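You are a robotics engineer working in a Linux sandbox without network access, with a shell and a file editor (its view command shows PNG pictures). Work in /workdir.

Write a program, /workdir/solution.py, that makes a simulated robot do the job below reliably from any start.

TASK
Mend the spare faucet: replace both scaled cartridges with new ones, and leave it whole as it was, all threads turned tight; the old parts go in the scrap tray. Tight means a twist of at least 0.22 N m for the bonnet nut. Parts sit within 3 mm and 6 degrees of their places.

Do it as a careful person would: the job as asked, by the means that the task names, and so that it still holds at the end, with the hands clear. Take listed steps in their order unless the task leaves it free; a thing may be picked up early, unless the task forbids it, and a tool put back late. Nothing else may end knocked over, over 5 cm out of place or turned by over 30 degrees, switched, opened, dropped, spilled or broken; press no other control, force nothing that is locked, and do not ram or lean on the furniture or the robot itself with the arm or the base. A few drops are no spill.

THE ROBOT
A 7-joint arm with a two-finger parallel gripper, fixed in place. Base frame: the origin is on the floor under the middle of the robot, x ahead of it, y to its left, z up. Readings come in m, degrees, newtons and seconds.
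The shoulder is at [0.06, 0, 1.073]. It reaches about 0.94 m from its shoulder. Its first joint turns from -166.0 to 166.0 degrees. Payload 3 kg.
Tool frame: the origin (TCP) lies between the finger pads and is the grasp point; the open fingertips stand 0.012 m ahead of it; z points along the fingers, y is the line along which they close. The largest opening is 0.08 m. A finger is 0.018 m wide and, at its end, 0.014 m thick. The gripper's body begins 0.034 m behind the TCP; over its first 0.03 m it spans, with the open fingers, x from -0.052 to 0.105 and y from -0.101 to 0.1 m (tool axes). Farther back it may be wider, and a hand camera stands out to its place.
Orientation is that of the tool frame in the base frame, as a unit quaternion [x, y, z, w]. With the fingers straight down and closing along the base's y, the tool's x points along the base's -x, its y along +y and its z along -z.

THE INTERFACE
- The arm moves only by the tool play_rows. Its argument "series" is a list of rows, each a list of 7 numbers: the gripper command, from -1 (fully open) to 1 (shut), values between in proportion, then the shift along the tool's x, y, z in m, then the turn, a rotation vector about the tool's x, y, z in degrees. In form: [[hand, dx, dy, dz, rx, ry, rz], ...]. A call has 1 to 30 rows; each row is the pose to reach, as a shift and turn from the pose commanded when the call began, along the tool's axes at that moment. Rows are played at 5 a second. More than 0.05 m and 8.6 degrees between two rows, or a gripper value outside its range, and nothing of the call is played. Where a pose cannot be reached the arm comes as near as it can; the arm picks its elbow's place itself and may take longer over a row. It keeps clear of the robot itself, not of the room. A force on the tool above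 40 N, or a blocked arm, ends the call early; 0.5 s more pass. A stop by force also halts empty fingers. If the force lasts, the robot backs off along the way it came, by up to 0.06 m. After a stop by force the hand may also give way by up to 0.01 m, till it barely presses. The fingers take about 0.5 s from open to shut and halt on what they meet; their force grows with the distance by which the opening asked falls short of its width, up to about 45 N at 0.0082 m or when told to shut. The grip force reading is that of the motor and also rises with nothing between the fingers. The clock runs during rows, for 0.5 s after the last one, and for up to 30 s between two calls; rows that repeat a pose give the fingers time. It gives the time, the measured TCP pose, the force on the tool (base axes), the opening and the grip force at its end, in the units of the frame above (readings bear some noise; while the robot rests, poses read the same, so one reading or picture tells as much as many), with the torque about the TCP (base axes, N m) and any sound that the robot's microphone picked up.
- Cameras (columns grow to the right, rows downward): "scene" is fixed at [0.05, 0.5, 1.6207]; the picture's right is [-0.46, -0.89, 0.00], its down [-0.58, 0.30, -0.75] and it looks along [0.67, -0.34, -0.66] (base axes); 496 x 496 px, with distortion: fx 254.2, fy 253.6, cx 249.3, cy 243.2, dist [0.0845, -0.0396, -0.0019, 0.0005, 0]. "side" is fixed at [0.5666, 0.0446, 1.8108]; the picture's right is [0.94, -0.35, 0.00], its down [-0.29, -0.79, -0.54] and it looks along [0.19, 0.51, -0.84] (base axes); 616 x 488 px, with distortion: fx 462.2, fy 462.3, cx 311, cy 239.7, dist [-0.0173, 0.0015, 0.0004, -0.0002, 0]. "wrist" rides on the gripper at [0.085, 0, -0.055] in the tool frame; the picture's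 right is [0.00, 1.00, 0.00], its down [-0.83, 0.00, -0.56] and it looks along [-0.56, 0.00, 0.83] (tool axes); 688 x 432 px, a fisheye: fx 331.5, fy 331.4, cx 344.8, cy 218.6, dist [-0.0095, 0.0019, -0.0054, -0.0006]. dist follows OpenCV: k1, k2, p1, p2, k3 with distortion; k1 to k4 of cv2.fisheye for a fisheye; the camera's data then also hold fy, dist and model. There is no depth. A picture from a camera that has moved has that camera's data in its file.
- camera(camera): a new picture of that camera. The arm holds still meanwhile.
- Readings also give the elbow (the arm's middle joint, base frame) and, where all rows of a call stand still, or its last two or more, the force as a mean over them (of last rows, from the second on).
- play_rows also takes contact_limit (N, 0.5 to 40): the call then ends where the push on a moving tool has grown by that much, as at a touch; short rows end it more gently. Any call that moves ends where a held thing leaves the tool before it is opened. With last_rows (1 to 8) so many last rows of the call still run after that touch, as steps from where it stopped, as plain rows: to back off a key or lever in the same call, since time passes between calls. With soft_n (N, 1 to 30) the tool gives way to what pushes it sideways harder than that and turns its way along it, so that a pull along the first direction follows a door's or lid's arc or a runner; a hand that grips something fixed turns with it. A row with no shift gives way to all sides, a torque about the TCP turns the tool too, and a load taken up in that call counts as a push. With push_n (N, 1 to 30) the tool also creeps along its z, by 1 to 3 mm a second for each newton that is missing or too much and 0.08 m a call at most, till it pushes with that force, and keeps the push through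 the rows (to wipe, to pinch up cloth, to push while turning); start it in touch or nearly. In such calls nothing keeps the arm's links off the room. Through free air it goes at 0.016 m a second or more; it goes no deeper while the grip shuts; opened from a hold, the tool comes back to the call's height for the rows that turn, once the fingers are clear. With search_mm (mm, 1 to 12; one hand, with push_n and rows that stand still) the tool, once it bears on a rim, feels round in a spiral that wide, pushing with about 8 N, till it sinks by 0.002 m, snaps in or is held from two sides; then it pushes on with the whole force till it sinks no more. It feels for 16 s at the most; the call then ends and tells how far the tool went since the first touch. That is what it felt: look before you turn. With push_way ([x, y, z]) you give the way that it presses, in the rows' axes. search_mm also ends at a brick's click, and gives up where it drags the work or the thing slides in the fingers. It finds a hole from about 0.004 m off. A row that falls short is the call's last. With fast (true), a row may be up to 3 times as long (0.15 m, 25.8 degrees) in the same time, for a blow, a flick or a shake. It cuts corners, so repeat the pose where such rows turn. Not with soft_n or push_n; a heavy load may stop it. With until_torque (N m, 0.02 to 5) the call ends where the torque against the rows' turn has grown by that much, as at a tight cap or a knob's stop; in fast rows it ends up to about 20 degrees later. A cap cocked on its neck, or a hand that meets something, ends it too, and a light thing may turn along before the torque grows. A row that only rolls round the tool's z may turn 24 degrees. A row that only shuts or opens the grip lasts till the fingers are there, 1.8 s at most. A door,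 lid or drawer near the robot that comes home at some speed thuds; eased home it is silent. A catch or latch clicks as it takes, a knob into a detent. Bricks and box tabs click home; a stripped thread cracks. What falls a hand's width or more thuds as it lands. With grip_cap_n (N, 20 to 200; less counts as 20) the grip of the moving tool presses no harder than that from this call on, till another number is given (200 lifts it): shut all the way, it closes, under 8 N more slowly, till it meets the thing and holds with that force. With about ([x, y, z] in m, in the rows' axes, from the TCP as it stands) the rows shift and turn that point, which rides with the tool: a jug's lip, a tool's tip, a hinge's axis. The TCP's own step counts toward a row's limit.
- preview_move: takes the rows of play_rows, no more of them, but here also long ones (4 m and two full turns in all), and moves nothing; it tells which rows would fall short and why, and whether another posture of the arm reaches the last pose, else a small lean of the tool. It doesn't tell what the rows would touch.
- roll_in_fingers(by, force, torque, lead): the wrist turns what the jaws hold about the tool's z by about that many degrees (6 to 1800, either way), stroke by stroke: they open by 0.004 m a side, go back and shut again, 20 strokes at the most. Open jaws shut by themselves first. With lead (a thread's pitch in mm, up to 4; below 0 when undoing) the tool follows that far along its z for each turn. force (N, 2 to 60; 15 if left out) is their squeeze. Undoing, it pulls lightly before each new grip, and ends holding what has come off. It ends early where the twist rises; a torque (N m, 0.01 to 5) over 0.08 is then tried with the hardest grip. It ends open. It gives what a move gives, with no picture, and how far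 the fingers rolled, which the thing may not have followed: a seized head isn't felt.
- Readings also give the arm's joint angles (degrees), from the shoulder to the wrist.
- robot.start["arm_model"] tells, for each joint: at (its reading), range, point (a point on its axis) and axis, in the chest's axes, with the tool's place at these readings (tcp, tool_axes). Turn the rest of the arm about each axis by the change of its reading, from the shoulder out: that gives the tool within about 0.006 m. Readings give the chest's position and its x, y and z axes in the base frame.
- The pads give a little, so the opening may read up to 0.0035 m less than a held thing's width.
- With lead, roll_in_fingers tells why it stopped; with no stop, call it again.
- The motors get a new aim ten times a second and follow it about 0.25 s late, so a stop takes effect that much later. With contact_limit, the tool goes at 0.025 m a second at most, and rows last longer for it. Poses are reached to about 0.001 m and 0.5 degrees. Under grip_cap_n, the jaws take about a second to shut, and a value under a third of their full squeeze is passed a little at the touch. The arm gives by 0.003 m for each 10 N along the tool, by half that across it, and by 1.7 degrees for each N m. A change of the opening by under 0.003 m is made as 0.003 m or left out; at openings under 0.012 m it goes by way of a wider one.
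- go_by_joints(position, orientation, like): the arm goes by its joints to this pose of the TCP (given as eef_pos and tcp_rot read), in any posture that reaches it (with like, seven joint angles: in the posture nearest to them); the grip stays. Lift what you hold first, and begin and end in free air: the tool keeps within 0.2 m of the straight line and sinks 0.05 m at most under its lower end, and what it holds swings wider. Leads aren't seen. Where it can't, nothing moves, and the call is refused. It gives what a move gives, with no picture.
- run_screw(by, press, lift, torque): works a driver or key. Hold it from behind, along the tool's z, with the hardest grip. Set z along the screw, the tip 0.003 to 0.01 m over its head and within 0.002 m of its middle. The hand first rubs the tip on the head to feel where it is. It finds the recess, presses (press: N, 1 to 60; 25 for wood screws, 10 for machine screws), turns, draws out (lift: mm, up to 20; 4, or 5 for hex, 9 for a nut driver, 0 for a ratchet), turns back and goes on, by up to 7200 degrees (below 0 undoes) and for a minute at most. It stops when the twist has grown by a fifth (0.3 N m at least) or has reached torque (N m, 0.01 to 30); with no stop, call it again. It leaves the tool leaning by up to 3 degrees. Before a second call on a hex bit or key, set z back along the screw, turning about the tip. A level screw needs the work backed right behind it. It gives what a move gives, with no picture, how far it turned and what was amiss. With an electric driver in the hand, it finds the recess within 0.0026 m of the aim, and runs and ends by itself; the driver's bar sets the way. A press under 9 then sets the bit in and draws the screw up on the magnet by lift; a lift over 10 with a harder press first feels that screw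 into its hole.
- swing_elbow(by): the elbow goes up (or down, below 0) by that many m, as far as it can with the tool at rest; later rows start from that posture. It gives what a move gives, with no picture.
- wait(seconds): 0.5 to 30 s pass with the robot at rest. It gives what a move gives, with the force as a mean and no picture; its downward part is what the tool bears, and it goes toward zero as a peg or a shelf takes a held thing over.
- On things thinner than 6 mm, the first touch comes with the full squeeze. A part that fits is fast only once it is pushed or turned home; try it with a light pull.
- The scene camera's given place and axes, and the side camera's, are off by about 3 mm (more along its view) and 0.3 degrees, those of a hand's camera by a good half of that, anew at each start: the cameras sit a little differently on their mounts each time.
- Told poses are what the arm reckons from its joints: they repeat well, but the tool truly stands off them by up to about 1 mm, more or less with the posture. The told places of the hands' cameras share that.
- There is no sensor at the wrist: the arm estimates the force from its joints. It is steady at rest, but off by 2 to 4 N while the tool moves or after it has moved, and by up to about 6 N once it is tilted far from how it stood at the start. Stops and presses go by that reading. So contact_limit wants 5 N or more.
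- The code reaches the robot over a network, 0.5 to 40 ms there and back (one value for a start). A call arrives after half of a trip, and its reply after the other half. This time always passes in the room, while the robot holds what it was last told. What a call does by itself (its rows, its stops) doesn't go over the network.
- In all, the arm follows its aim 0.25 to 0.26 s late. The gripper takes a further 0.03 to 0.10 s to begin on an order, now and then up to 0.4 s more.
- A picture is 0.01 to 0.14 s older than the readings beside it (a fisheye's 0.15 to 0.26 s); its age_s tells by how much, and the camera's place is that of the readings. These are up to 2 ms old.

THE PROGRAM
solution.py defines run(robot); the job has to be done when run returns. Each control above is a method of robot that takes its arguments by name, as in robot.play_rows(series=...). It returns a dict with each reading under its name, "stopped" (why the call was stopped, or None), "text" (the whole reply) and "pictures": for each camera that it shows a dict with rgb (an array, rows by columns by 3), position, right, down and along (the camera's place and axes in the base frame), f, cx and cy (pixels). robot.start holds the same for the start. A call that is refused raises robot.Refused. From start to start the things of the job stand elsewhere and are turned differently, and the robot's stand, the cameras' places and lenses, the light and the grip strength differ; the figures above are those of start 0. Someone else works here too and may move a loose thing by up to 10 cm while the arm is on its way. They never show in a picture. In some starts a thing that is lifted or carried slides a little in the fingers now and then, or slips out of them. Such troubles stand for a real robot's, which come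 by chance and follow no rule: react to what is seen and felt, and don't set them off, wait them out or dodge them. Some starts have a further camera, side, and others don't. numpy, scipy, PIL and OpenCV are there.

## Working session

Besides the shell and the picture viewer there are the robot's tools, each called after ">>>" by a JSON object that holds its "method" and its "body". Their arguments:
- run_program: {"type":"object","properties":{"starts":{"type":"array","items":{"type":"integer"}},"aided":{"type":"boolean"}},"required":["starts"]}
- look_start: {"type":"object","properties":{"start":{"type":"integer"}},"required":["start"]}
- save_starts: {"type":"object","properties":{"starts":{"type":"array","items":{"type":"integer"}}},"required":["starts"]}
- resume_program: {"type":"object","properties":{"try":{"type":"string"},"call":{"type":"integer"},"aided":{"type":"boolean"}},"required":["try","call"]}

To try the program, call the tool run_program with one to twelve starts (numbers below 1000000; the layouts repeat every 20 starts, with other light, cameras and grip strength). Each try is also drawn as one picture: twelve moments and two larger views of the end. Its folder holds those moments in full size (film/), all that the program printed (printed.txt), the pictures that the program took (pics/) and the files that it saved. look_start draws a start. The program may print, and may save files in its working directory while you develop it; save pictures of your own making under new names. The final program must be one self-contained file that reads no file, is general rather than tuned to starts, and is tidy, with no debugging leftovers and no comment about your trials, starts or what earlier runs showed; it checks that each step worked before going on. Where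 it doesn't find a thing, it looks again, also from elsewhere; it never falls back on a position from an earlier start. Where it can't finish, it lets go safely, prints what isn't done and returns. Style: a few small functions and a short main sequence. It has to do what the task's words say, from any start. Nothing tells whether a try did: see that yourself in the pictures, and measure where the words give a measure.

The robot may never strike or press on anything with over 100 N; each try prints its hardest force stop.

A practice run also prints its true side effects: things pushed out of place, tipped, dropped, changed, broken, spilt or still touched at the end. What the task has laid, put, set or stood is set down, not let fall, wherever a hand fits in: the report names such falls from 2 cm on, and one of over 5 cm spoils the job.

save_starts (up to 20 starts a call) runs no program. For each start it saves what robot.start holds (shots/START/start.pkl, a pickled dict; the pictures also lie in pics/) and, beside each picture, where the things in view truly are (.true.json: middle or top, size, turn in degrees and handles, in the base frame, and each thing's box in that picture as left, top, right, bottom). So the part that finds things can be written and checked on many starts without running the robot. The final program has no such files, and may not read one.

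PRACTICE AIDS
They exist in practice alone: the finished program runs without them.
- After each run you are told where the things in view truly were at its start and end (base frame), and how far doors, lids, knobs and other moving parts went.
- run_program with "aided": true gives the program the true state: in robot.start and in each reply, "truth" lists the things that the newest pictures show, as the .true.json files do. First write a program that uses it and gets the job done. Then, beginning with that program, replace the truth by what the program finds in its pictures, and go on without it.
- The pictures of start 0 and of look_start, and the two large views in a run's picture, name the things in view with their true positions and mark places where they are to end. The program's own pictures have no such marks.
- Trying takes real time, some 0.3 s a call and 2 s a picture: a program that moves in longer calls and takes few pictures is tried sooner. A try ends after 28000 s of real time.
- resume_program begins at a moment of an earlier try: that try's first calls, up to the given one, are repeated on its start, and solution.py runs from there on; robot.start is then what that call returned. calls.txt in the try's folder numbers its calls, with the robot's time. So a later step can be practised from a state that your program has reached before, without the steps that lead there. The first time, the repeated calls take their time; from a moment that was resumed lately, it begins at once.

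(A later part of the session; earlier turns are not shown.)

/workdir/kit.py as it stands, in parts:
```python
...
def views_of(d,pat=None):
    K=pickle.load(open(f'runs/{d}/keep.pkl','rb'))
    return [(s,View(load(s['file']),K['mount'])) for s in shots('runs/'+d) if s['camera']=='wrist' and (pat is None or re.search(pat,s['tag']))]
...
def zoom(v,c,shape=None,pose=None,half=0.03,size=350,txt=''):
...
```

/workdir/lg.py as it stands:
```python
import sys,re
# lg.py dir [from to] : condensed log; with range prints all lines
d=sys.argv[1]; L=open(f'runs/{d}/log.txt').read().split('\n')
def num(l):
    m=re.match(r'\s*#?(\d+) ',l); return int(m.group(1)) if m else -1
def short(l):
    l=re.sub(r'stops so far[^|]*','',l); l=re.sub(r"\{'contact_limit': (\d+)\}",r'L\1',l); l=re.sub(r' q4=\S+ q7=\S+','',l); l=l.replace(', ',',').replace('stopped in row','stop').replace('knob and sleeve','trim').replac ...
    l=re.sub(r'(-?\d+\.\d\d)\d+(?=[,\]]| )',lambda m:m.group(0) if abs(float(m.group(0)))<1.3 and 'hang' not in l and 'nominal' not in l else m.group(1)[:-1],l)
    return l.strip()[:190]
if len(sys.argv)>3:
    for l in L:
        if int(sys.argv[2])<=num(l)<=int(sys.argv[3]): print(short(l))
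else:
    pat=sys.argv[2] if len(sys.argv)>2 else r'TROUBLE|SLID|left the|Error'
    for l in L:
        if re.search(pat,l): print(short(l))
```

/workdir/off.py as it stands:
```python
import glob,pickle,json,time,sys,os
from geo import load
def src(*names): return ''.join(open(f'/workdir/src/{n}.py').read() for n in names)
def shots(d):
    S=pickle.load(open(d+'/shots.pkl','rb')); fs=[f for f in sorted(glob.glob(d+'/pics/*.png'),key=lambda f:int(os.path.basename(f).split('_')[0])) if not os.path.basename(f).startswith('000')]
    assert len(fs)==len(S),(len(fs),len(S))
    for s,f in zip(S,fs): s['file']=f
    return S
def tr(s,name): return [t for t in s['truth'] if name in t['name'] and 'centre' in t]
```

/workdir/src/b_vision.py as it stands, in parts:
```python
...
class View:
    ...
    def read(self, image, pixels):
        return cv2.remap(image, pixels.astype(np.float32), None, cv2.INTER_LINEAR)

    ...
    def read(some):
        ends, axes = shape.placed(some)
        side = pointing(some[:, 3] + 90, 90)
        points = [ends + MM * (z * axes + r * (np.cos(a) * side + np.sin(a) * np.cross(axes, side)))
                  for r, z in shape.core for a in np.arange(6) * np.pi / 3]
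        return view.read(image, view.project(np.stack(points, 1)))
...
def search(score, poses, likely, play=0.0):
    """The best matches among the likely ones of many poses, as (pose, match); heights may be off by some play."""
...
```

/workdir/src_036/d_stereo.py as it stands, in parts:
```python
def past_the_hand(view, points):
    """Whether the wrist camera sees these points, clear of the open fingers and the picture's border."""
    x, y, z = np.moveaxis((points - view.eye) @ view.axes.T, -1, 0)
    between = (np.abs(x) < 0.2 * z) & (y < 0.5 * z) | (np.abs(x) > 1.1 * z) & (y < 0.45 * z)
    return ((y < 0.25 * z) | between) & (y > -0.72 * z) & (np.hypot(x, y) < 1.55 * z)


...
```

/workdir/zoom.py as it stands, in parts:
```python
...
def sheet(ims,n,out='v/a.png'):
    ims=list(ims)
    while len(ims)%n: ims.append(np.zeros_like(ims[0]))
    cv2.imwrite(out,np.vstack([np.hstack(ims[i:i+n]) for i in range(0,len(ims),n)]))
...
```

```bash
cd /workdir; for s in 310 311; do echo == $s; python3 lg.py 037_start$s 'DROPPED|TROUBLE|SLID|Error|found|SHIFTED|GAVE|left the' | cut -c1-135 | head -44; done; for s in 300 301 305 306 308 309 304; do stat -c '%y %n' runs/037_start$s/log.txt | cut -c12-19,36-; tail -1 runs/037_start$s/printed.txt | cut -c1-200; done; grep -h "left the tool" runs/03[146]*/log.txt | cut -c1-130
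```

```text
== 310
#42 [95] DROPPED set .* sleeve [0.5183,0.6315,0.9401]
#42 [95] TROUBLE set hot trim the part slipped out of the fingers
#45 [99] TROUBLE set hot trim the hand was held up on its way
#48 [113] TROUBLE set hot trim the hand was held up on its way
#50 [120] SLID
#51 [125] TROUBLE set hot trim the hand was held up on its way
#51 [125] GAVE UP hot trim park
#101 [346] SHIFTED bonnet nut park
#119 [397] DROPPED tray [0.5974,0.5388,1.061]
#119 [397] TROUBLE tray the part slipped out of the fingers
#146 [608] found scaled [0.5968,0.54,0.9232,0.0,0.0,0.4105] [0.6247,0.566,0.8807,83.25,90.0,0.1671] [0.6195,0.5393,0.8897,0.0,0.0,0.143
#172 [706] SHIFTED scaled scrap
#182 [741] DROPPED offer new [0.5975,0.5392,1.0143]
#182 [741] TROUBLE offer new the part slipped out of the fingers
#209 [799] found new [0.5981,0.5388,0.923,0.0,0.0,0.3552] [0.618,0.5345,0.8826,261.0,90.0,0.2141] [0.701,0.3633,0.8661,0.0,0.0,0.1945] 
#257 [934] SHIFTED new push_on
#268 [966] DROPPED offer bonnet [0.5986,0.5389,1.0279]
#268 [966] TROUBLE offer bonnet nut the part slipped out of the fingers
#295 [1032] found bonnet nut [0.683,0.47,0.8616,0.0,0.0,0.8511] [0.683,0.47,0.862,0.0,180.0,0.6046] [0.6838,0.4695,0.8567,174.0,90.0,0.
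#357 [1197] SHIFTED bonnet nut screw_on
#360 [1205] TROUBLE grasp hot trim the hot trim is not where it was
#387 [1272] found hot trim [0.4988,0.585,0.8601,0.0,0.0,0.5422] [0.502,0.5938,0.8485,0.0,0.0,0.4048]
#423 [1379] TROUBLE offer hot trim the hot trim does not go on
#454 [1452] found hot trim [0.5122,0.6196,0.8601,-30.1,0.0,0.5891] [0.5122,0.6198,0.8597,0.0,0.0,0.5782] [0.5167,0.6287,0.8477,0.0,0.0,
#489 [1552] TROUBLE offer hot trim the hot trim does not go on
#520 [1619] found hot trim [0.5123,0.6138,0.8601,-30.1,0.0,0.5938] [0.5122,0.614,0.8597,0.0,0.0,0.5867] [0.5142,0.6063,0.8653,0.0,0.0,0
#556 [1721] TROUBLE offer hot trim the hot trim does not go on
#556 [1721] GAVE UP hot trim push_on
== 311
#42 [97] DROPPED set .* sleeve [0.5097,0.3634,1.0449]
#42 [97] TROUBLE set hot trim the part slipped out of the fingers
#69 [158] found hot trim [0.5185,0.374,0.8583,0.0,0.0,0.599] [0.5142,0.3817,0.8711,0.0,0.0,0.2616] [0.5288,0.3752,0.8497,0.0,0.0,0.2368
#86 [251] SHIFTED hot trim park
#129 [366] DROPPED set bonnet [0.6142,0.5373,1.0247]
#129 [366] TROUBLE set bonnet nut the part slipped out of the fingers
#156 [564] found bonnet nut [0.6282,0.5171,0.9248,0.0,0.0,0.6869] [0.6595,0.5468,0.8733,85.5,90.0,0.2149] [0.6527,0.5465,0.8853,84.0,90
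#217 [743] SHIFTED bonnet nut park
#232 [790] DROPPED tray [0.6124,0.4358,1.0618]
#232 [790] TROUBLE tray the part slipped out of the fingers
#259 [853] found scaled [0.6962,0.3638,0.8613,285.75,90.0,0.1817] [0.6863,0.3692,0.8774,288.75,90.0,0.1495] [0.6867,0.392,0.8636,108.0,
#278 [924] found scaled [0.6957,0.3633,0.8621,285.0,90.0,0.1882] [0.6882,0.3925,0.8624,104.25,90.0,0.1797] [0.6275,0.5164,0.9243,0.0,0.
#278 [924] TROUBLE recover the scaled is nowhere to be seen
#305 [1005] found scaled [0.6962,0.364,0.8606,286.5,90.0,0.1687] [0.688,0.391,0.8613,107.25,90.0,0.1441] [0.6957,0.3623,0.8613,95.25,90
#324 [1081] found scaled [0.6955,0.3633,0.8621,285.0,90.0,0.1839] [0.6877,0.3925,0.8628,104.25,90.0,0.1601] [0.6955,0.3615,0.8579,97.5,
#324 [1081] TROUBLE recover the scaled is nowhere to be seen
#351 [1157] found scaled [0.696,0.3638,0.8609,285.75,90.0,0.1935] [0.6897,0.3855,0.8617,105.0,90.0,0.1439] [0.6957,0.3625,0.8613,96.0,9
#370 [1211] found scaled [0.6957,0.3633,0.8621,284.25,90.0,0.2164] [0.6845,0.359,0.8703,105.0,90.0,0.1421] [0.6272,0.5164,0.9243,0.0,0.
#370 [1211] TROUBLE grasp scaled the hand has no room at the scaled
#370 [1211] GAVE UP scaled scrap
#380 [1258] SLID
#382 [1271] SLID
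#398 [1334] SLID
#402 [1343] TROUBLE set new the new does not get down to the counter
#424 [1405] TROUBLE set new the new does not get down to the counter
#445 [1463] TROUBLE set new the new does not get down to the counter
#466 [1527] TROUBLE set new the new does not get down to the counter
#466 [1527] GAVE UP new push_on
11:55:24 runs/037_start300/log.txt
12:00:19 runs/037_start301/log.txt
11:29:33 runs/037_start305/log.txt
11:53:32 runs/037_start306/log.txt
11:44:18 runs/037_start308/log.txt
11:37:29 runs/037_start309/log.txt
11:24:39 runs/037_start304/log.txt
170 [350.4] offer bonnet nut n=22  p=[0.4778, 0.4943, 1.0017] yaw=154.5 lean=0.1 F=[0.5, 0.6, 0.0] Mz=-0.22 w=0.0 gf=25.2 q4=100.8
349 [699.2] offer bonnet nut n=12  p=[0.525, 0.323, 1.0238] yaw=143.3 lean=0.1 F=[0.5, 0.7, -0.6] Mz=-0.09 w=0.0 gf=24.6 q4=118.4 
```

```bash
cd /workdir; cat > t37.py <<'EOF'
from kit import *
# picture of each dropped part, from two stations
ims=[]
for d in sys.argv[1:]:
    SV=views_of(d); L=open(f'runs/{d}/log.txt').read().split('\n')
    for l in L:
        if 'DROPPED' in l or ('left the tool' in l and 'stop' in l):
            n=int(re.search(r'#?(\d+)',l)[1]); R=[(s,v) for s,v in SV if s['call']>n and s['tag']=='recover'][:12]
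            names=['bonnet'] if 'bonnet' in l else ['scaled'] if re.search('tray|scaled',l) else ['brass'] if 'new' in l else ['sleeve','hot knob' if 'cold' not in l else 'cold knob']
            at=np.array(R[0][0]['at']); at=np.array(json.loads(re.search(r'\[[^\]]*,[^\]]*,[^\]]*\]',l)[0]))
            for name in names:
                T=[t for s,v in R for t in tr(s,name)]
                if not T: print(d,n,name,'not seen'); continue
                t=min(T,key=lambda t:np.linalg.norm(np.array(t['centre'])[:2]-at[:2])-(t['tilt']>5)); c=np.array(t['centre']); print(d,n,name,c,'tilt',t['tilt'],'yaw',t['yaw'],'dropped at',at)
                best=sorted([v for s,v in R if past_the_hand(v,c)],key=lambda v:np.hypot(*(v.eye-c)[:2]))
                ims+=[zoom(v,c,half=.075,size=310,txt=f'{d[-3:]} {n} {name} t{t["tilt"]}') for v in (best[0],best[min(3,len(best)-1)])]
sheet(ims,6)
EOF
python3 t37.py 037_start302 037_start303 037_start307 037_start310 037_start311
```

```text
037_start302 91 bonnet [0.385 0.694 0.873] tilt 180 yaw 77.0 dropped at [0.399 0.609 1.009]
037_start302 188 scaled [0.489 0.452 0.915] tilt 89 yaw -103.0 dropped at [0.488 0.459 1.061]
037_start302 280 brass [0.426 0.608 0.884] tilt 59 yaw 71.0 dropped at [0.431 0.609 0.987]
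037_start303 95 bonnet [-0.381  0.984  0.018] tilt 90 yaw 108.0 dropped at [0.457 0.692 0.92 ]
037_start303 190 scaled [0.588 0.428 0.869] tilt 90 yaw 3.0 dropped at [0.493 0.424 1.06 ]
037_start307 93 bonnet [0.605 0.535 0.876] tilt 170 yaw -21.0 dropped at [0.564 0.482 0.92 ]
037_start307 191 scaled [0.667 0.084 0.88 ] tilt 76 yaw -92.0 dropped at [0.629 0.085 1.006]
037_start310 42 sleeve [0.503 0.58  0.882] tilt 0 yaw -31.0 dropped at [0.518 0.631 0.94 ]
037_start310 42 hot knob [0.498 0.585 0.921] tilt 0 yaw -36.0 dropped at [0.518 0.631 0.94 ]
037_start310 119 scaled [0.597 0.54  0.957] tilt 2 yaw -88.0 dropped at [0.597 0.539 1.061]
037_start310 182 brass [0.598 0.539 0.957] tilt 1 yaw -97.0 dropped at [0.598 0.539 1.014]
037_start310 268 bonnet [0.682 0.47  0.873] tilt 0 yaw 55.0 dropped at [0.599 0.539 1.028]
037_start311 42 sleeve [0.519 0.376 0.882] tilt 0 yaw -93.0 dropped at [0.51  0.363 1.045]
037_start311 42 hot knob [0.518 0.374 0.921] tilt 0 yaw -94.0 dropped at [0.51  0.363 1.045]
037_start311 129 bonnet [0.628 0.518 0.937] tilt 0 yaw -39.0 dropped at [0.614 0.537 1.025]
037_start311 232 scaled [0.696 0.362 0.869] tilt 90 yaw -165.0 dropped at [0.612 0.436 1.062]
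```

View /workdir/v/a.png

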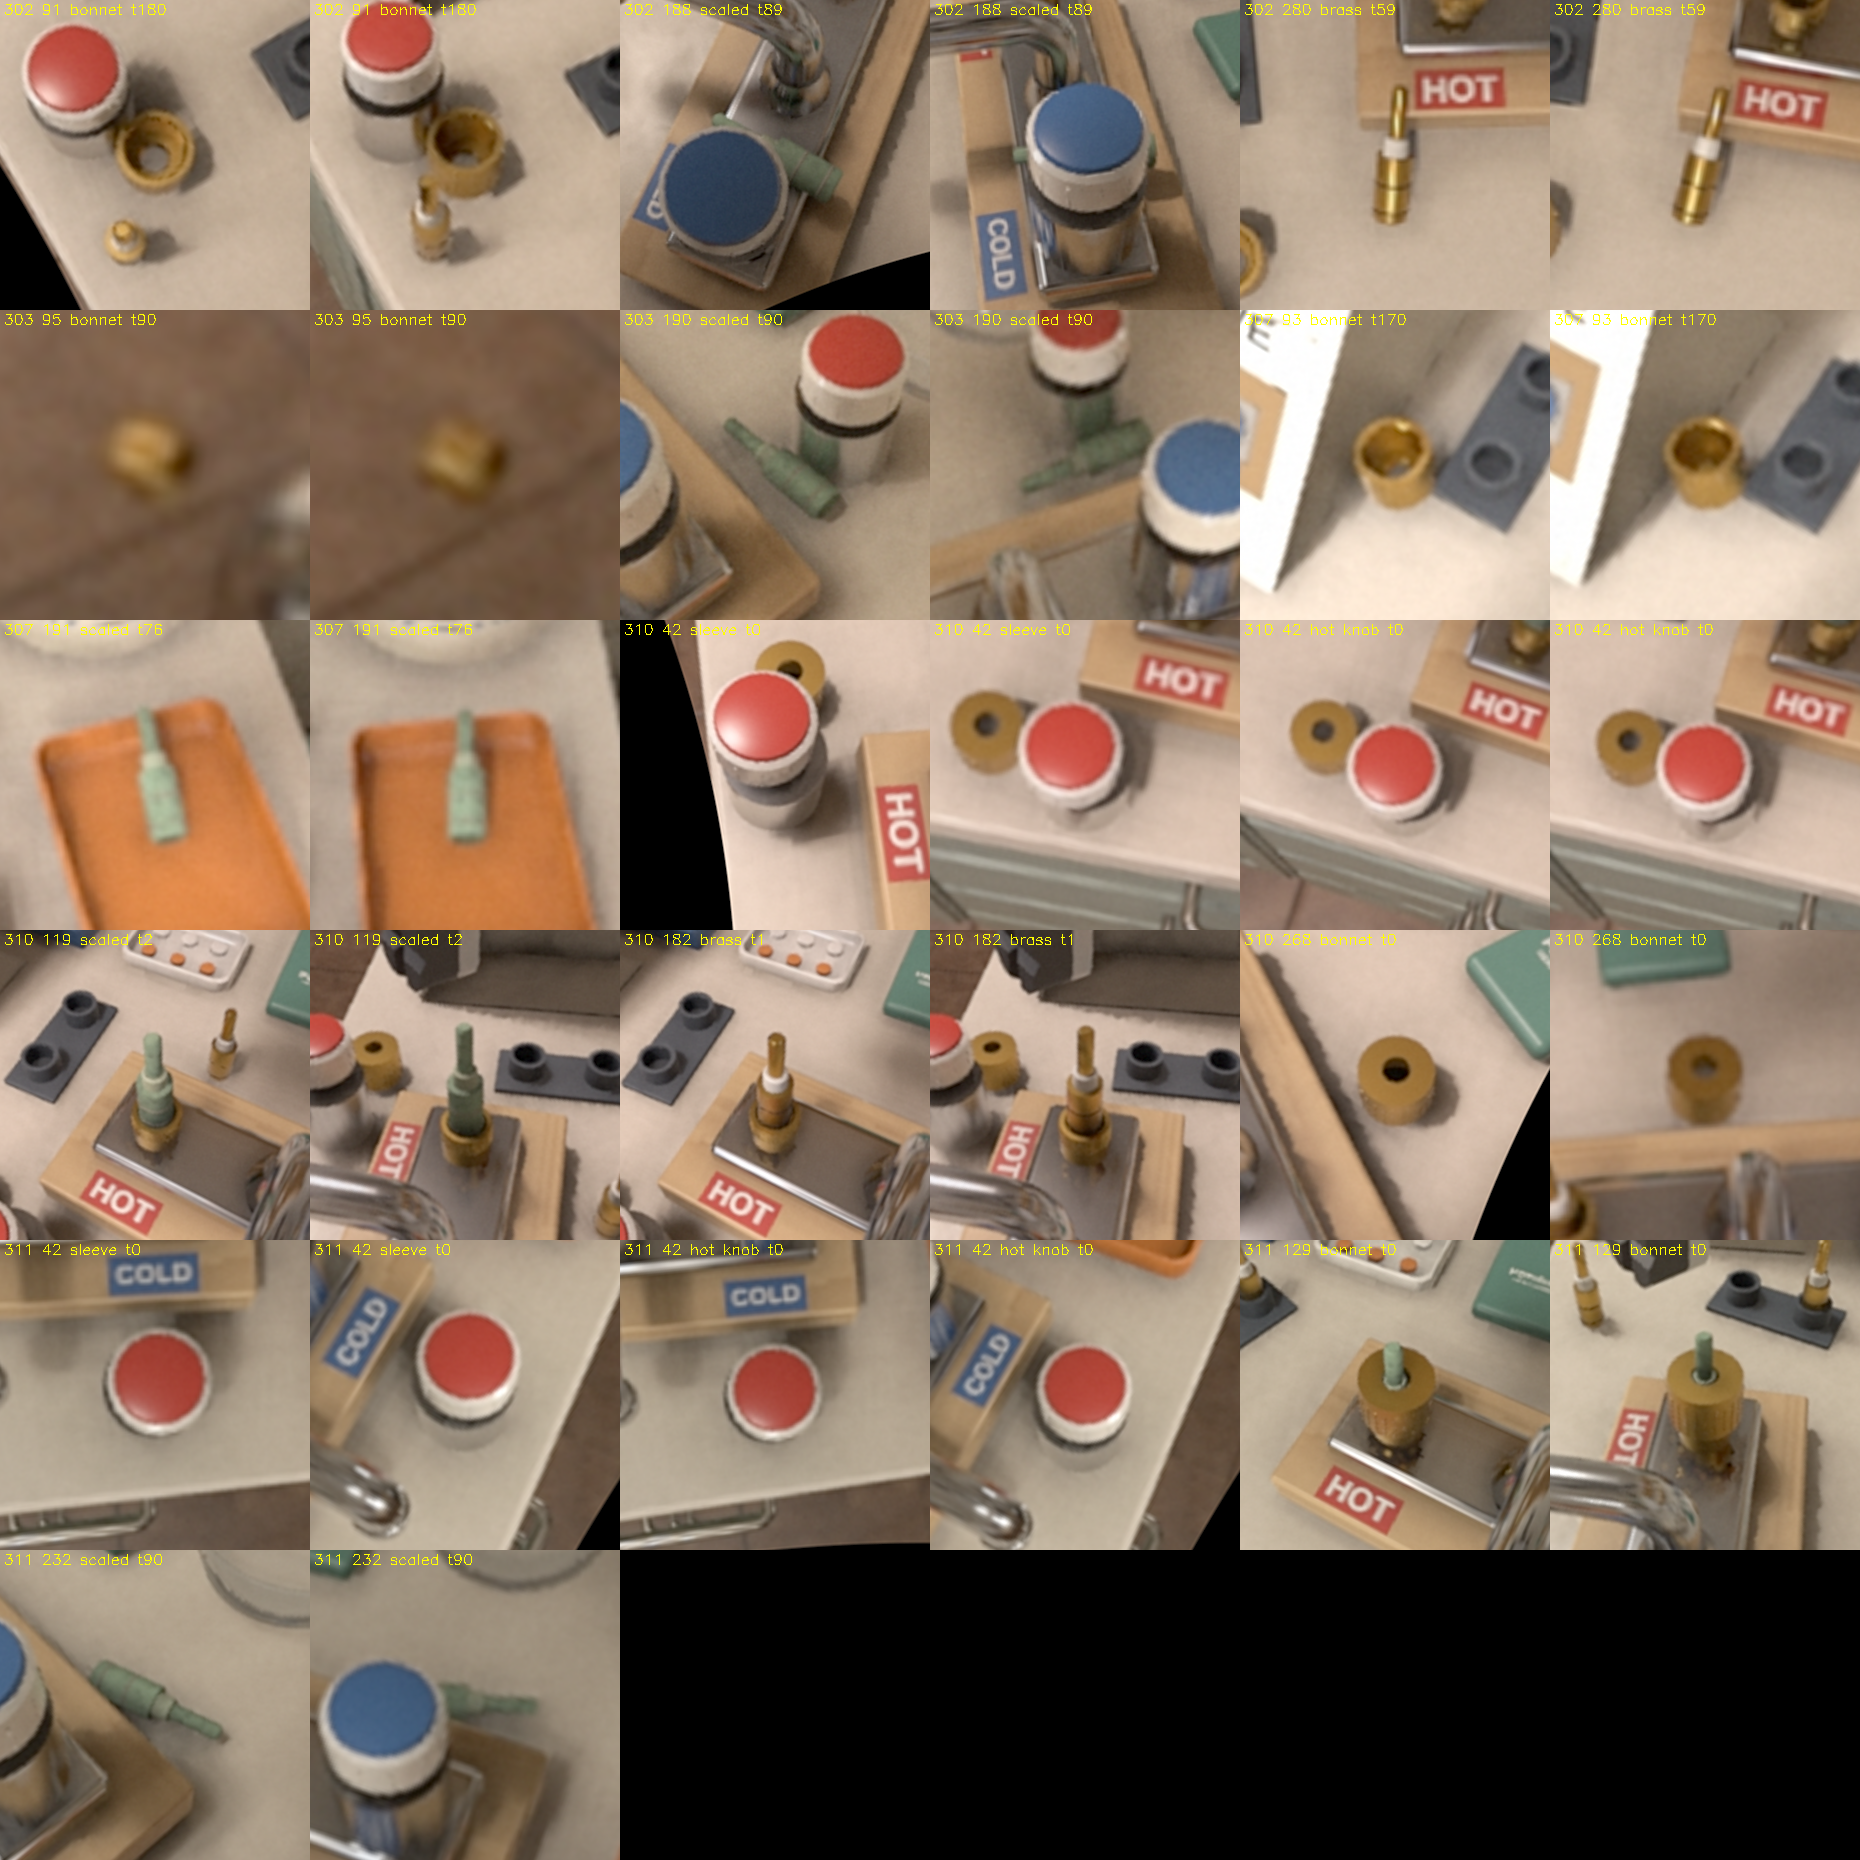

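```bash
cd /workdir; python3 lg.py 037_start311 370 404 | cut -c1-175; python3 lg.py 031_start101 'TROUBLE|SLID|left the|Error' | head -5 | cut -c1-170
```

```text
#370 [1211] found scaled [0.6957,0.3633,0.8621,284.25,90.0,0.2164] [0.6845,0.359,0.8703,105.0,90.0,0.1421] [0.6272,0.5164,0.9243,0.0,0.0,0.1394] [0.6917,0.395,0.8553,74.25,90.
#370 [1211] grip scaled [0.7013,0.3412,0.8788,104.25,-25.0] 0 part [0.6957,0.3633,0.8602,284.25,90.0]
#370 [1211] TROUBLE grasp scaled the hand has no room at the scaled
#370 [1211] GAVE UP scaled scrap
#370 [1211] grip new [0.6937,0.6593,0.9232,206.1,45.0] 4 part [0.6937,0.6593,0.8662,0.0,0.0]
371 [1242.6] grasp new n=1  p=[0.6117,0.4368,1.0776] yaw=130.6 lean=-0.0 F=[1.0,-0.3,0.8] Mz=-0.09 w=0.0211 gf=0.0
372 [1247.5] grasp new n=13  p=[0.693,0.6588,0.9624] yaw=-153.7 lean=44.8 F=[0.5,-1.0,1.5] Mz=0.16 w=0.0211 gf=0.0
#373 [1248] see new [0.6934,0.6596,0.8662,0.0,0.0] moved [-0.375,0.3125] match 0.5239 ERR [-0.6,-0.4,0.4] t0
374 [1249.6] grasp new n=2 L12 p=[0.6928,0.6599,0.9545] yaw=-153.7 lean=44.8 F=[1.4,0.3,3.1] Mz=0.19 w=0.0211 gf=0.1
375 [1250.9] grasp new n=2 L12 p=[0.6942,0.6598,0.9538] yaw=-154.2 lean=45.1 F=[1.3,-2.1,1.9] Mz=0.27 w=0.0211 gf=0.0
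376 [1253.6] grasp new n=5 L8 p=[0.6927,0.6599,0.924] yaw=-153.7 lean=45.3 F=[1.6,-1.8,0.6] Mz=0.13 w=0.0211 gf=0.1
377 [1254.7] grasp new n=1  p=[0.6927,0.6598,0.9241] yaw=-153.7 lean=45.3 F=[1.8,-2.2,0.9] Mz=0.09 w=0.0074 gf=29.9
378 [1256.2] lift new n=2 L35 p=[0.693,0.6599,0.9356] yaw=-153.7 lean=45.3 F=[1.9,-1.6,0.1] Mz=-0.1 w=0.0074 gf=29.7
379 [1257.6] lift new n=3  p=[0.6931,0.6594,0.956] yaw=-153.7 lean=45.2 F=[0.6,-1.0,1.0] Mz=-0.08 w=0.0074 gf=30.0
#380 [1258] nominal [-16.46,0.0,16.9] 45.2 ERR [-0.5,-0.4,0.3] t1
#380 [1258] hang new [5.5,0.0,11.1,1.1] 0.4 0.2492
#380 [1258] SLID
#380 [1258] spot new [0.555,0.5875,0.8602,176.3,46.4] room 5 t0
#380 [1258] hazard 0.0101
381 [1270.8] set new n=7  p=[0.5482,0.5883,0.963] yaw=176.2 lean=46.4 F=[2.7,0.9,0.8] Mz=-0.05 w=0.0074 gf=30.2
#382 [1271] nominal [-20.8,0.0,28.4] 46.4 ERR [4.5,-0.2,-10.7] t1
#382 [1271] hang new [-6.0,0.5,16.9,3.0] 0.4 0.3406
#382 [1271] SLID
383 [1273.8] set new n=2 L12 p=[0.5538,0.5876,0.9504] yaw=176.2 lean=49.3 F=[1.2,0.3,2.6] Mz=0.13 w=0.0074 gf=30.0
384 [1275.7] set new n=5 L5 p=[0.5546,0.5876,0.9384] yaw=176.2 lean=49.3 F=[1.0,0.7,1.4] Mz=-0.06 w=0.0074 gf=29.6
#384 [1276] gap [0.794,0.0233,-7.9]
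385 [1277.3] set new n=4  p=[0.5537,0.5875,1.0073] yaw=176.8 lean=49.4 F=[0.3,-1.8,1.5] Mz=-0.03 w=0.0074 gf=30.3
#385 [1277] spot new [0.5025,0.61,0.8602,191.8,49.4] room 5 t0
386 [1285.8] set new n=4  p=[0.5,0.6102,0.9788] yaw=-168.5 lean=49.6 F=[2.4,-0.9,0.6] Mz=0.1 w=0.0074 gf=29.9
#387 [1286] nominal [-38.6,0.0,34.7] 49.4 ERR [-28.7,-37.4,32.9] t0
#387 [1286] hang new [-4.1,0.0,14.3,8.25] 0.5 0.5277
388 [1289.5] set new n=2 L12 p=[0.5023,0.6095,0.9667] yaw=-168.1 lean=49.3 F=[1.6,-1.0,2.3] Mz=0.1 w=0.0074 gf=30.3
389 [1290.8] set new n=2 L12 p=[0.5012,0.6099,0.967] yaw=-168.1 lean=49.6 F=[1.6,-1.6,1.9] Mz=0.24 w=0.0074 gf=30.0
390 [1293.4] set new n=5 L5 p=[0.5015,0.6089,0.9381] yaw=-168.1 lean=49.3 F=[1.5,-1.5,2.5] Mz=0.13 w=0.0074 gf=30.2
#390 [1293] gap [0.1711,-0.8549,-8.2]
391 [1295.1] set new n=4  p=[0.501,0.6108,1.007] yaw=-168.1 lean=49.3 F=[0.1,-2.0,-0.3] Mz=-0.03 w=0.0074 gf=30.0
#391 [1295] spot new [0.495,0.5275,0.8602,191.9,49.4] room 4 t0
392 [1309.9] set new n=4  p=[0.4937,0.5265,0.9788] yaw=-168.1 lean=49.6 F=[1.4,-0.6,2.0] Mz=0.11 w=0.0074 gf=30.1
#393 [1310] nominal [-38.6,0.0,34.7] 49.4 ERR [-1.0,-0.0,-28.1] t4
#393 [1310] hang new [-4.25,-0.1,13.6,8.25] 0.5 0.5201
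394 [1313.6] set new n=2 L12 p=[0.4941,0.5276,0.9667] yaw=-168.2 lean=49.3 F=[0.2,-0.6,2.5] Mz=0.1 w=0.0074 gf=30.8
395 [1316.1] set new n=5 L5 p=[0.4935,0.5274,0.9382] yaw=-168.1 lean=49.5 F=[0.6,-2.4,2.1] Mz=0.24 w=0.0074 gf=29.9
#395 [1316] gap [-0.3293,0.1472,-8.1]
396 [1317.7] set new n=4  p=[0.4935,0.5271,1.0069] yaw=-168.1 lean=49.4 F=[1.8,-1.3,-1.7] Mz=0.01 w=0.0074 gf=30.5
#396 [1318] spot new [0.5925,0.5875,0.8602,176.9,49.4] room 5 t0
397 [1334.4] set new n=11  p=[0.592,0.5881,0.9796] yaw=177.0 lean=49.2 F=[0.6,-1.3,1.5] Mz=0.1 w=0.0074 gf=29.5
#398 [1334] nominal [-38.6,0.0,34.7] 49.4 ERR [-1.0,0.0,-28.4] t3
#398 [1334] hang new [-4.0,0.1,12.5,9.0] 0.4 0.2785
#398 [1334] SLID
399 [1337.9] set new n=3 L12 p=[0.5926,0.5875,0.9672] yaw=176.9 lean=58.8 F=[1.6,-0.1,1.5] Mz=0.01 w=0.0074 gf=30.0
400 [1339.2] set new n=2 L12 p=[0.5934,0.5874,0.9673] yaw=176.9 lean=58.3 F=[1.6,1.0,1.5] Mz=-0.03 w=0.0074 gf=29.6
401 [1341.3] set new n=5 L5 p=[0.5928,0.5876,0.9517] yaw=176.9 lean=58.3 F=[2.7,-1.1,2.6] Mz=0.27 w=0.0074 gf=30.1
#401 [1341] gap [-0.4339,0.1396,-7.7]
402 [1342.9] set new n=4  p=[0.5932,0.5874,1.0194] yaw=176.9 lean=58.7 F=[1.1,-0.2,1.0] Mz=-0.05 w=0.0074 gf=30.3
#402 [1343] TROUBLE set new the new does not get down to the counter
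#402 [1343] spot new [0.555,0.5875,0.8602,176.9,58.4] room 5 t0
403 [1350.0] set new n=3  p=[0.5564,0.5877,0.993] yaw=177.0 lean=58.2 F=[2.2,-0.6,1.4] Mz=0.11 w=0.0074 gf=29.8
#404 [1350] nominal [-55.7,0.0,33.4] 58.4 ERR [25.4,-60.0,34.0] t0
#404 [1350] hang new [-0.3,0.3,-0.3,-0.75] 0.5 0.5187
#46 [100] TROUBLE the hot trim did not get down to the counter
```

```bash
cd /workdir; cat > t38.py <<'EOF'
from kit import *
d=sys.argv[1]; a,b=map(int,sys.argv[2:4]); ims=[]
for s,v in views_of(d):
    if a<=s['call']<=b and s['tag']!='recover':
        c=np.array(s['at'])+Rotation.from_quat(s['rot']).as_matrix()[:,2]*0.03
        T=[t for t in s['truth'] if 'centre' in t and re.search(sys.argv[4],t['name'])]; t=min(T,key=lambda t:np.linalg.norm(t['centre']-c)) if T else {}
        print(s['call'],s['tag'],s['at'],t.get('centre'),t.get('tilt'))
        ims.append(zoom(v,c,half=.065,size=380,txt=f"{s['call']} {s['tag']}"))
sheet(ims[:10],5)
EOF
python3 t38.py 037_start311 370 404 brass
```

```text
373 grasp new cartridge [0.693, 0.6588, 0.9624] [0.694, 0.66, 0.9] 0
380 lift new cartridge [0.6931, 0.6594, 0.956] [0.694, 0.66, 0.932] 1
382 set new cartridge [0.5482, 0.5883, 0.963] [0.55, 0.588, 0.939] 1
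387 set new cartridge [0.5, 0.6102, 0.9788] [0.503, 0.611, 0.955] 4
393 set new cartridge [0.4937, 0.5265, 0.9788] [0.496, 0.527, 0.955] 4
398 set new cartridge [0.592, 0.5881, 0.9796] [0.594, 0.588, 0.956] 3
404 set new cartridge [0.5564, 0.5877, 0.993] [0.563, 0.588, 0.969] 12
```

View /workdir/v/a.png

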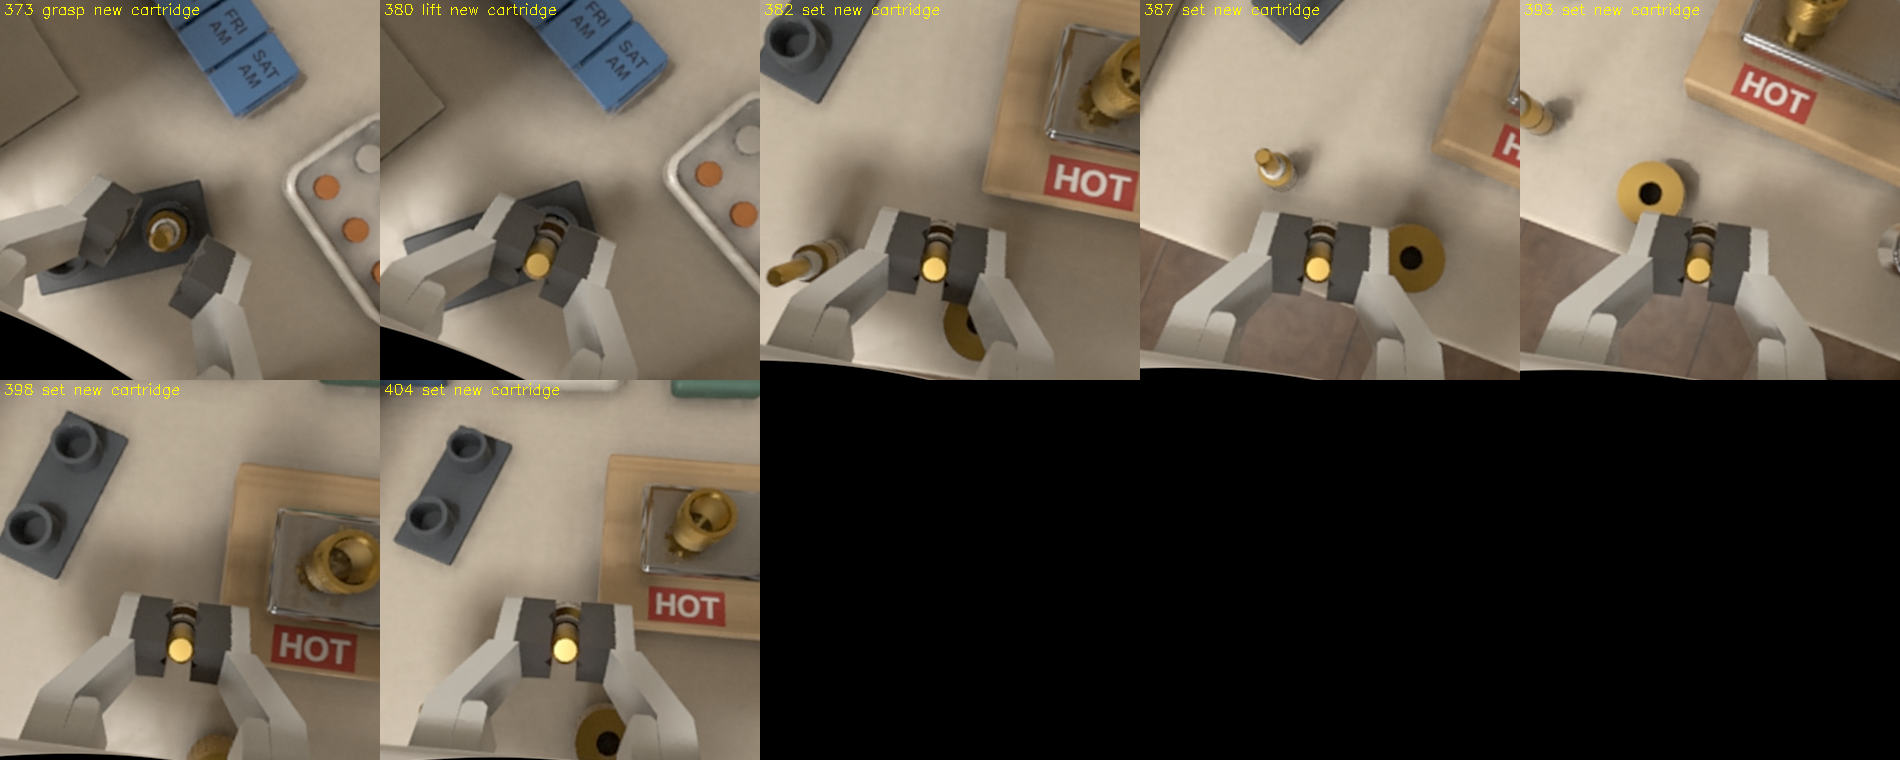

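```bash
cd /workdir; ls; wc -l src/*.py; cat mk.sh md.sh; free -m
```

```text
__pycache__
col.py
e1.py
e10.py
e11.py
e12.py
e13.py
e14.py
e15.py
e2.py
e3.py
e4.py
e5.py
e6.py
e7.py
e8.py
e9.py
ed.py
geo.py
kb.py
kit.py
lg.py
lib0.py
md.sh
mk.sh
mock.py
moved.py
mx.sh
off.py
pics
prof.py
prof2.py
runs
shots
slides.py
solution.py
src
src_026
src_034
src_036
start0
t1.py
t10.py
t11.py
t12.py
t13.py
t14.py
t15.py
t16.py
t17.py
t18.py
t19.py
t2.py
t20.py
t21.py
t22.py
t23.py
t24.py
t25.py
t26.py
t27.py
t28.py
t29.py
t3.py
t30.py
t31.py
t32.py
t33.py
t34.py
t35.py
t36.py
t37.py
t38.py
t4.py
t5.py
t6.py
t7.py
t8.py
t9.py
tile.py
truth.py
v
zoom.py
  126 src/a_head.py
  218 src/b_vision.py
  142 src/c_arm.py
   40 src/d_stereo.py
   42 src/dbg.py
  117 src/e_chart.py
  413 src/f_bench.py
   85 src/g_survey.py
  328 src/h_fitter.py
   37 src/i_main.py
   33 src/x_drop.py
    9 src/x_exp.py
   14 src/x_survey.py
 1604 total
#!/bin/bash
cd /workdir; cat src/[a-i]_*.py src/dbg.py > solution.py; python3 -m py_compile solution.py && wc -l solution.py
cd /workdir; cat src/[a-i]_*.py src/dbg.py src/x_drop.py | sed 's/for attempt in range(6)/for attempt in range(4)/; s/^\( *\)print(f"Trouble with.*/\1pass/' > solution.py; python3 -c "import ast;ast.parse(open('solution.py').read())"; wc -l solution.py
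               total        used        free      shared  buff/cache   available
Mem:            3984         380        3294          13         535        3604
Swap:              0           0           0
```

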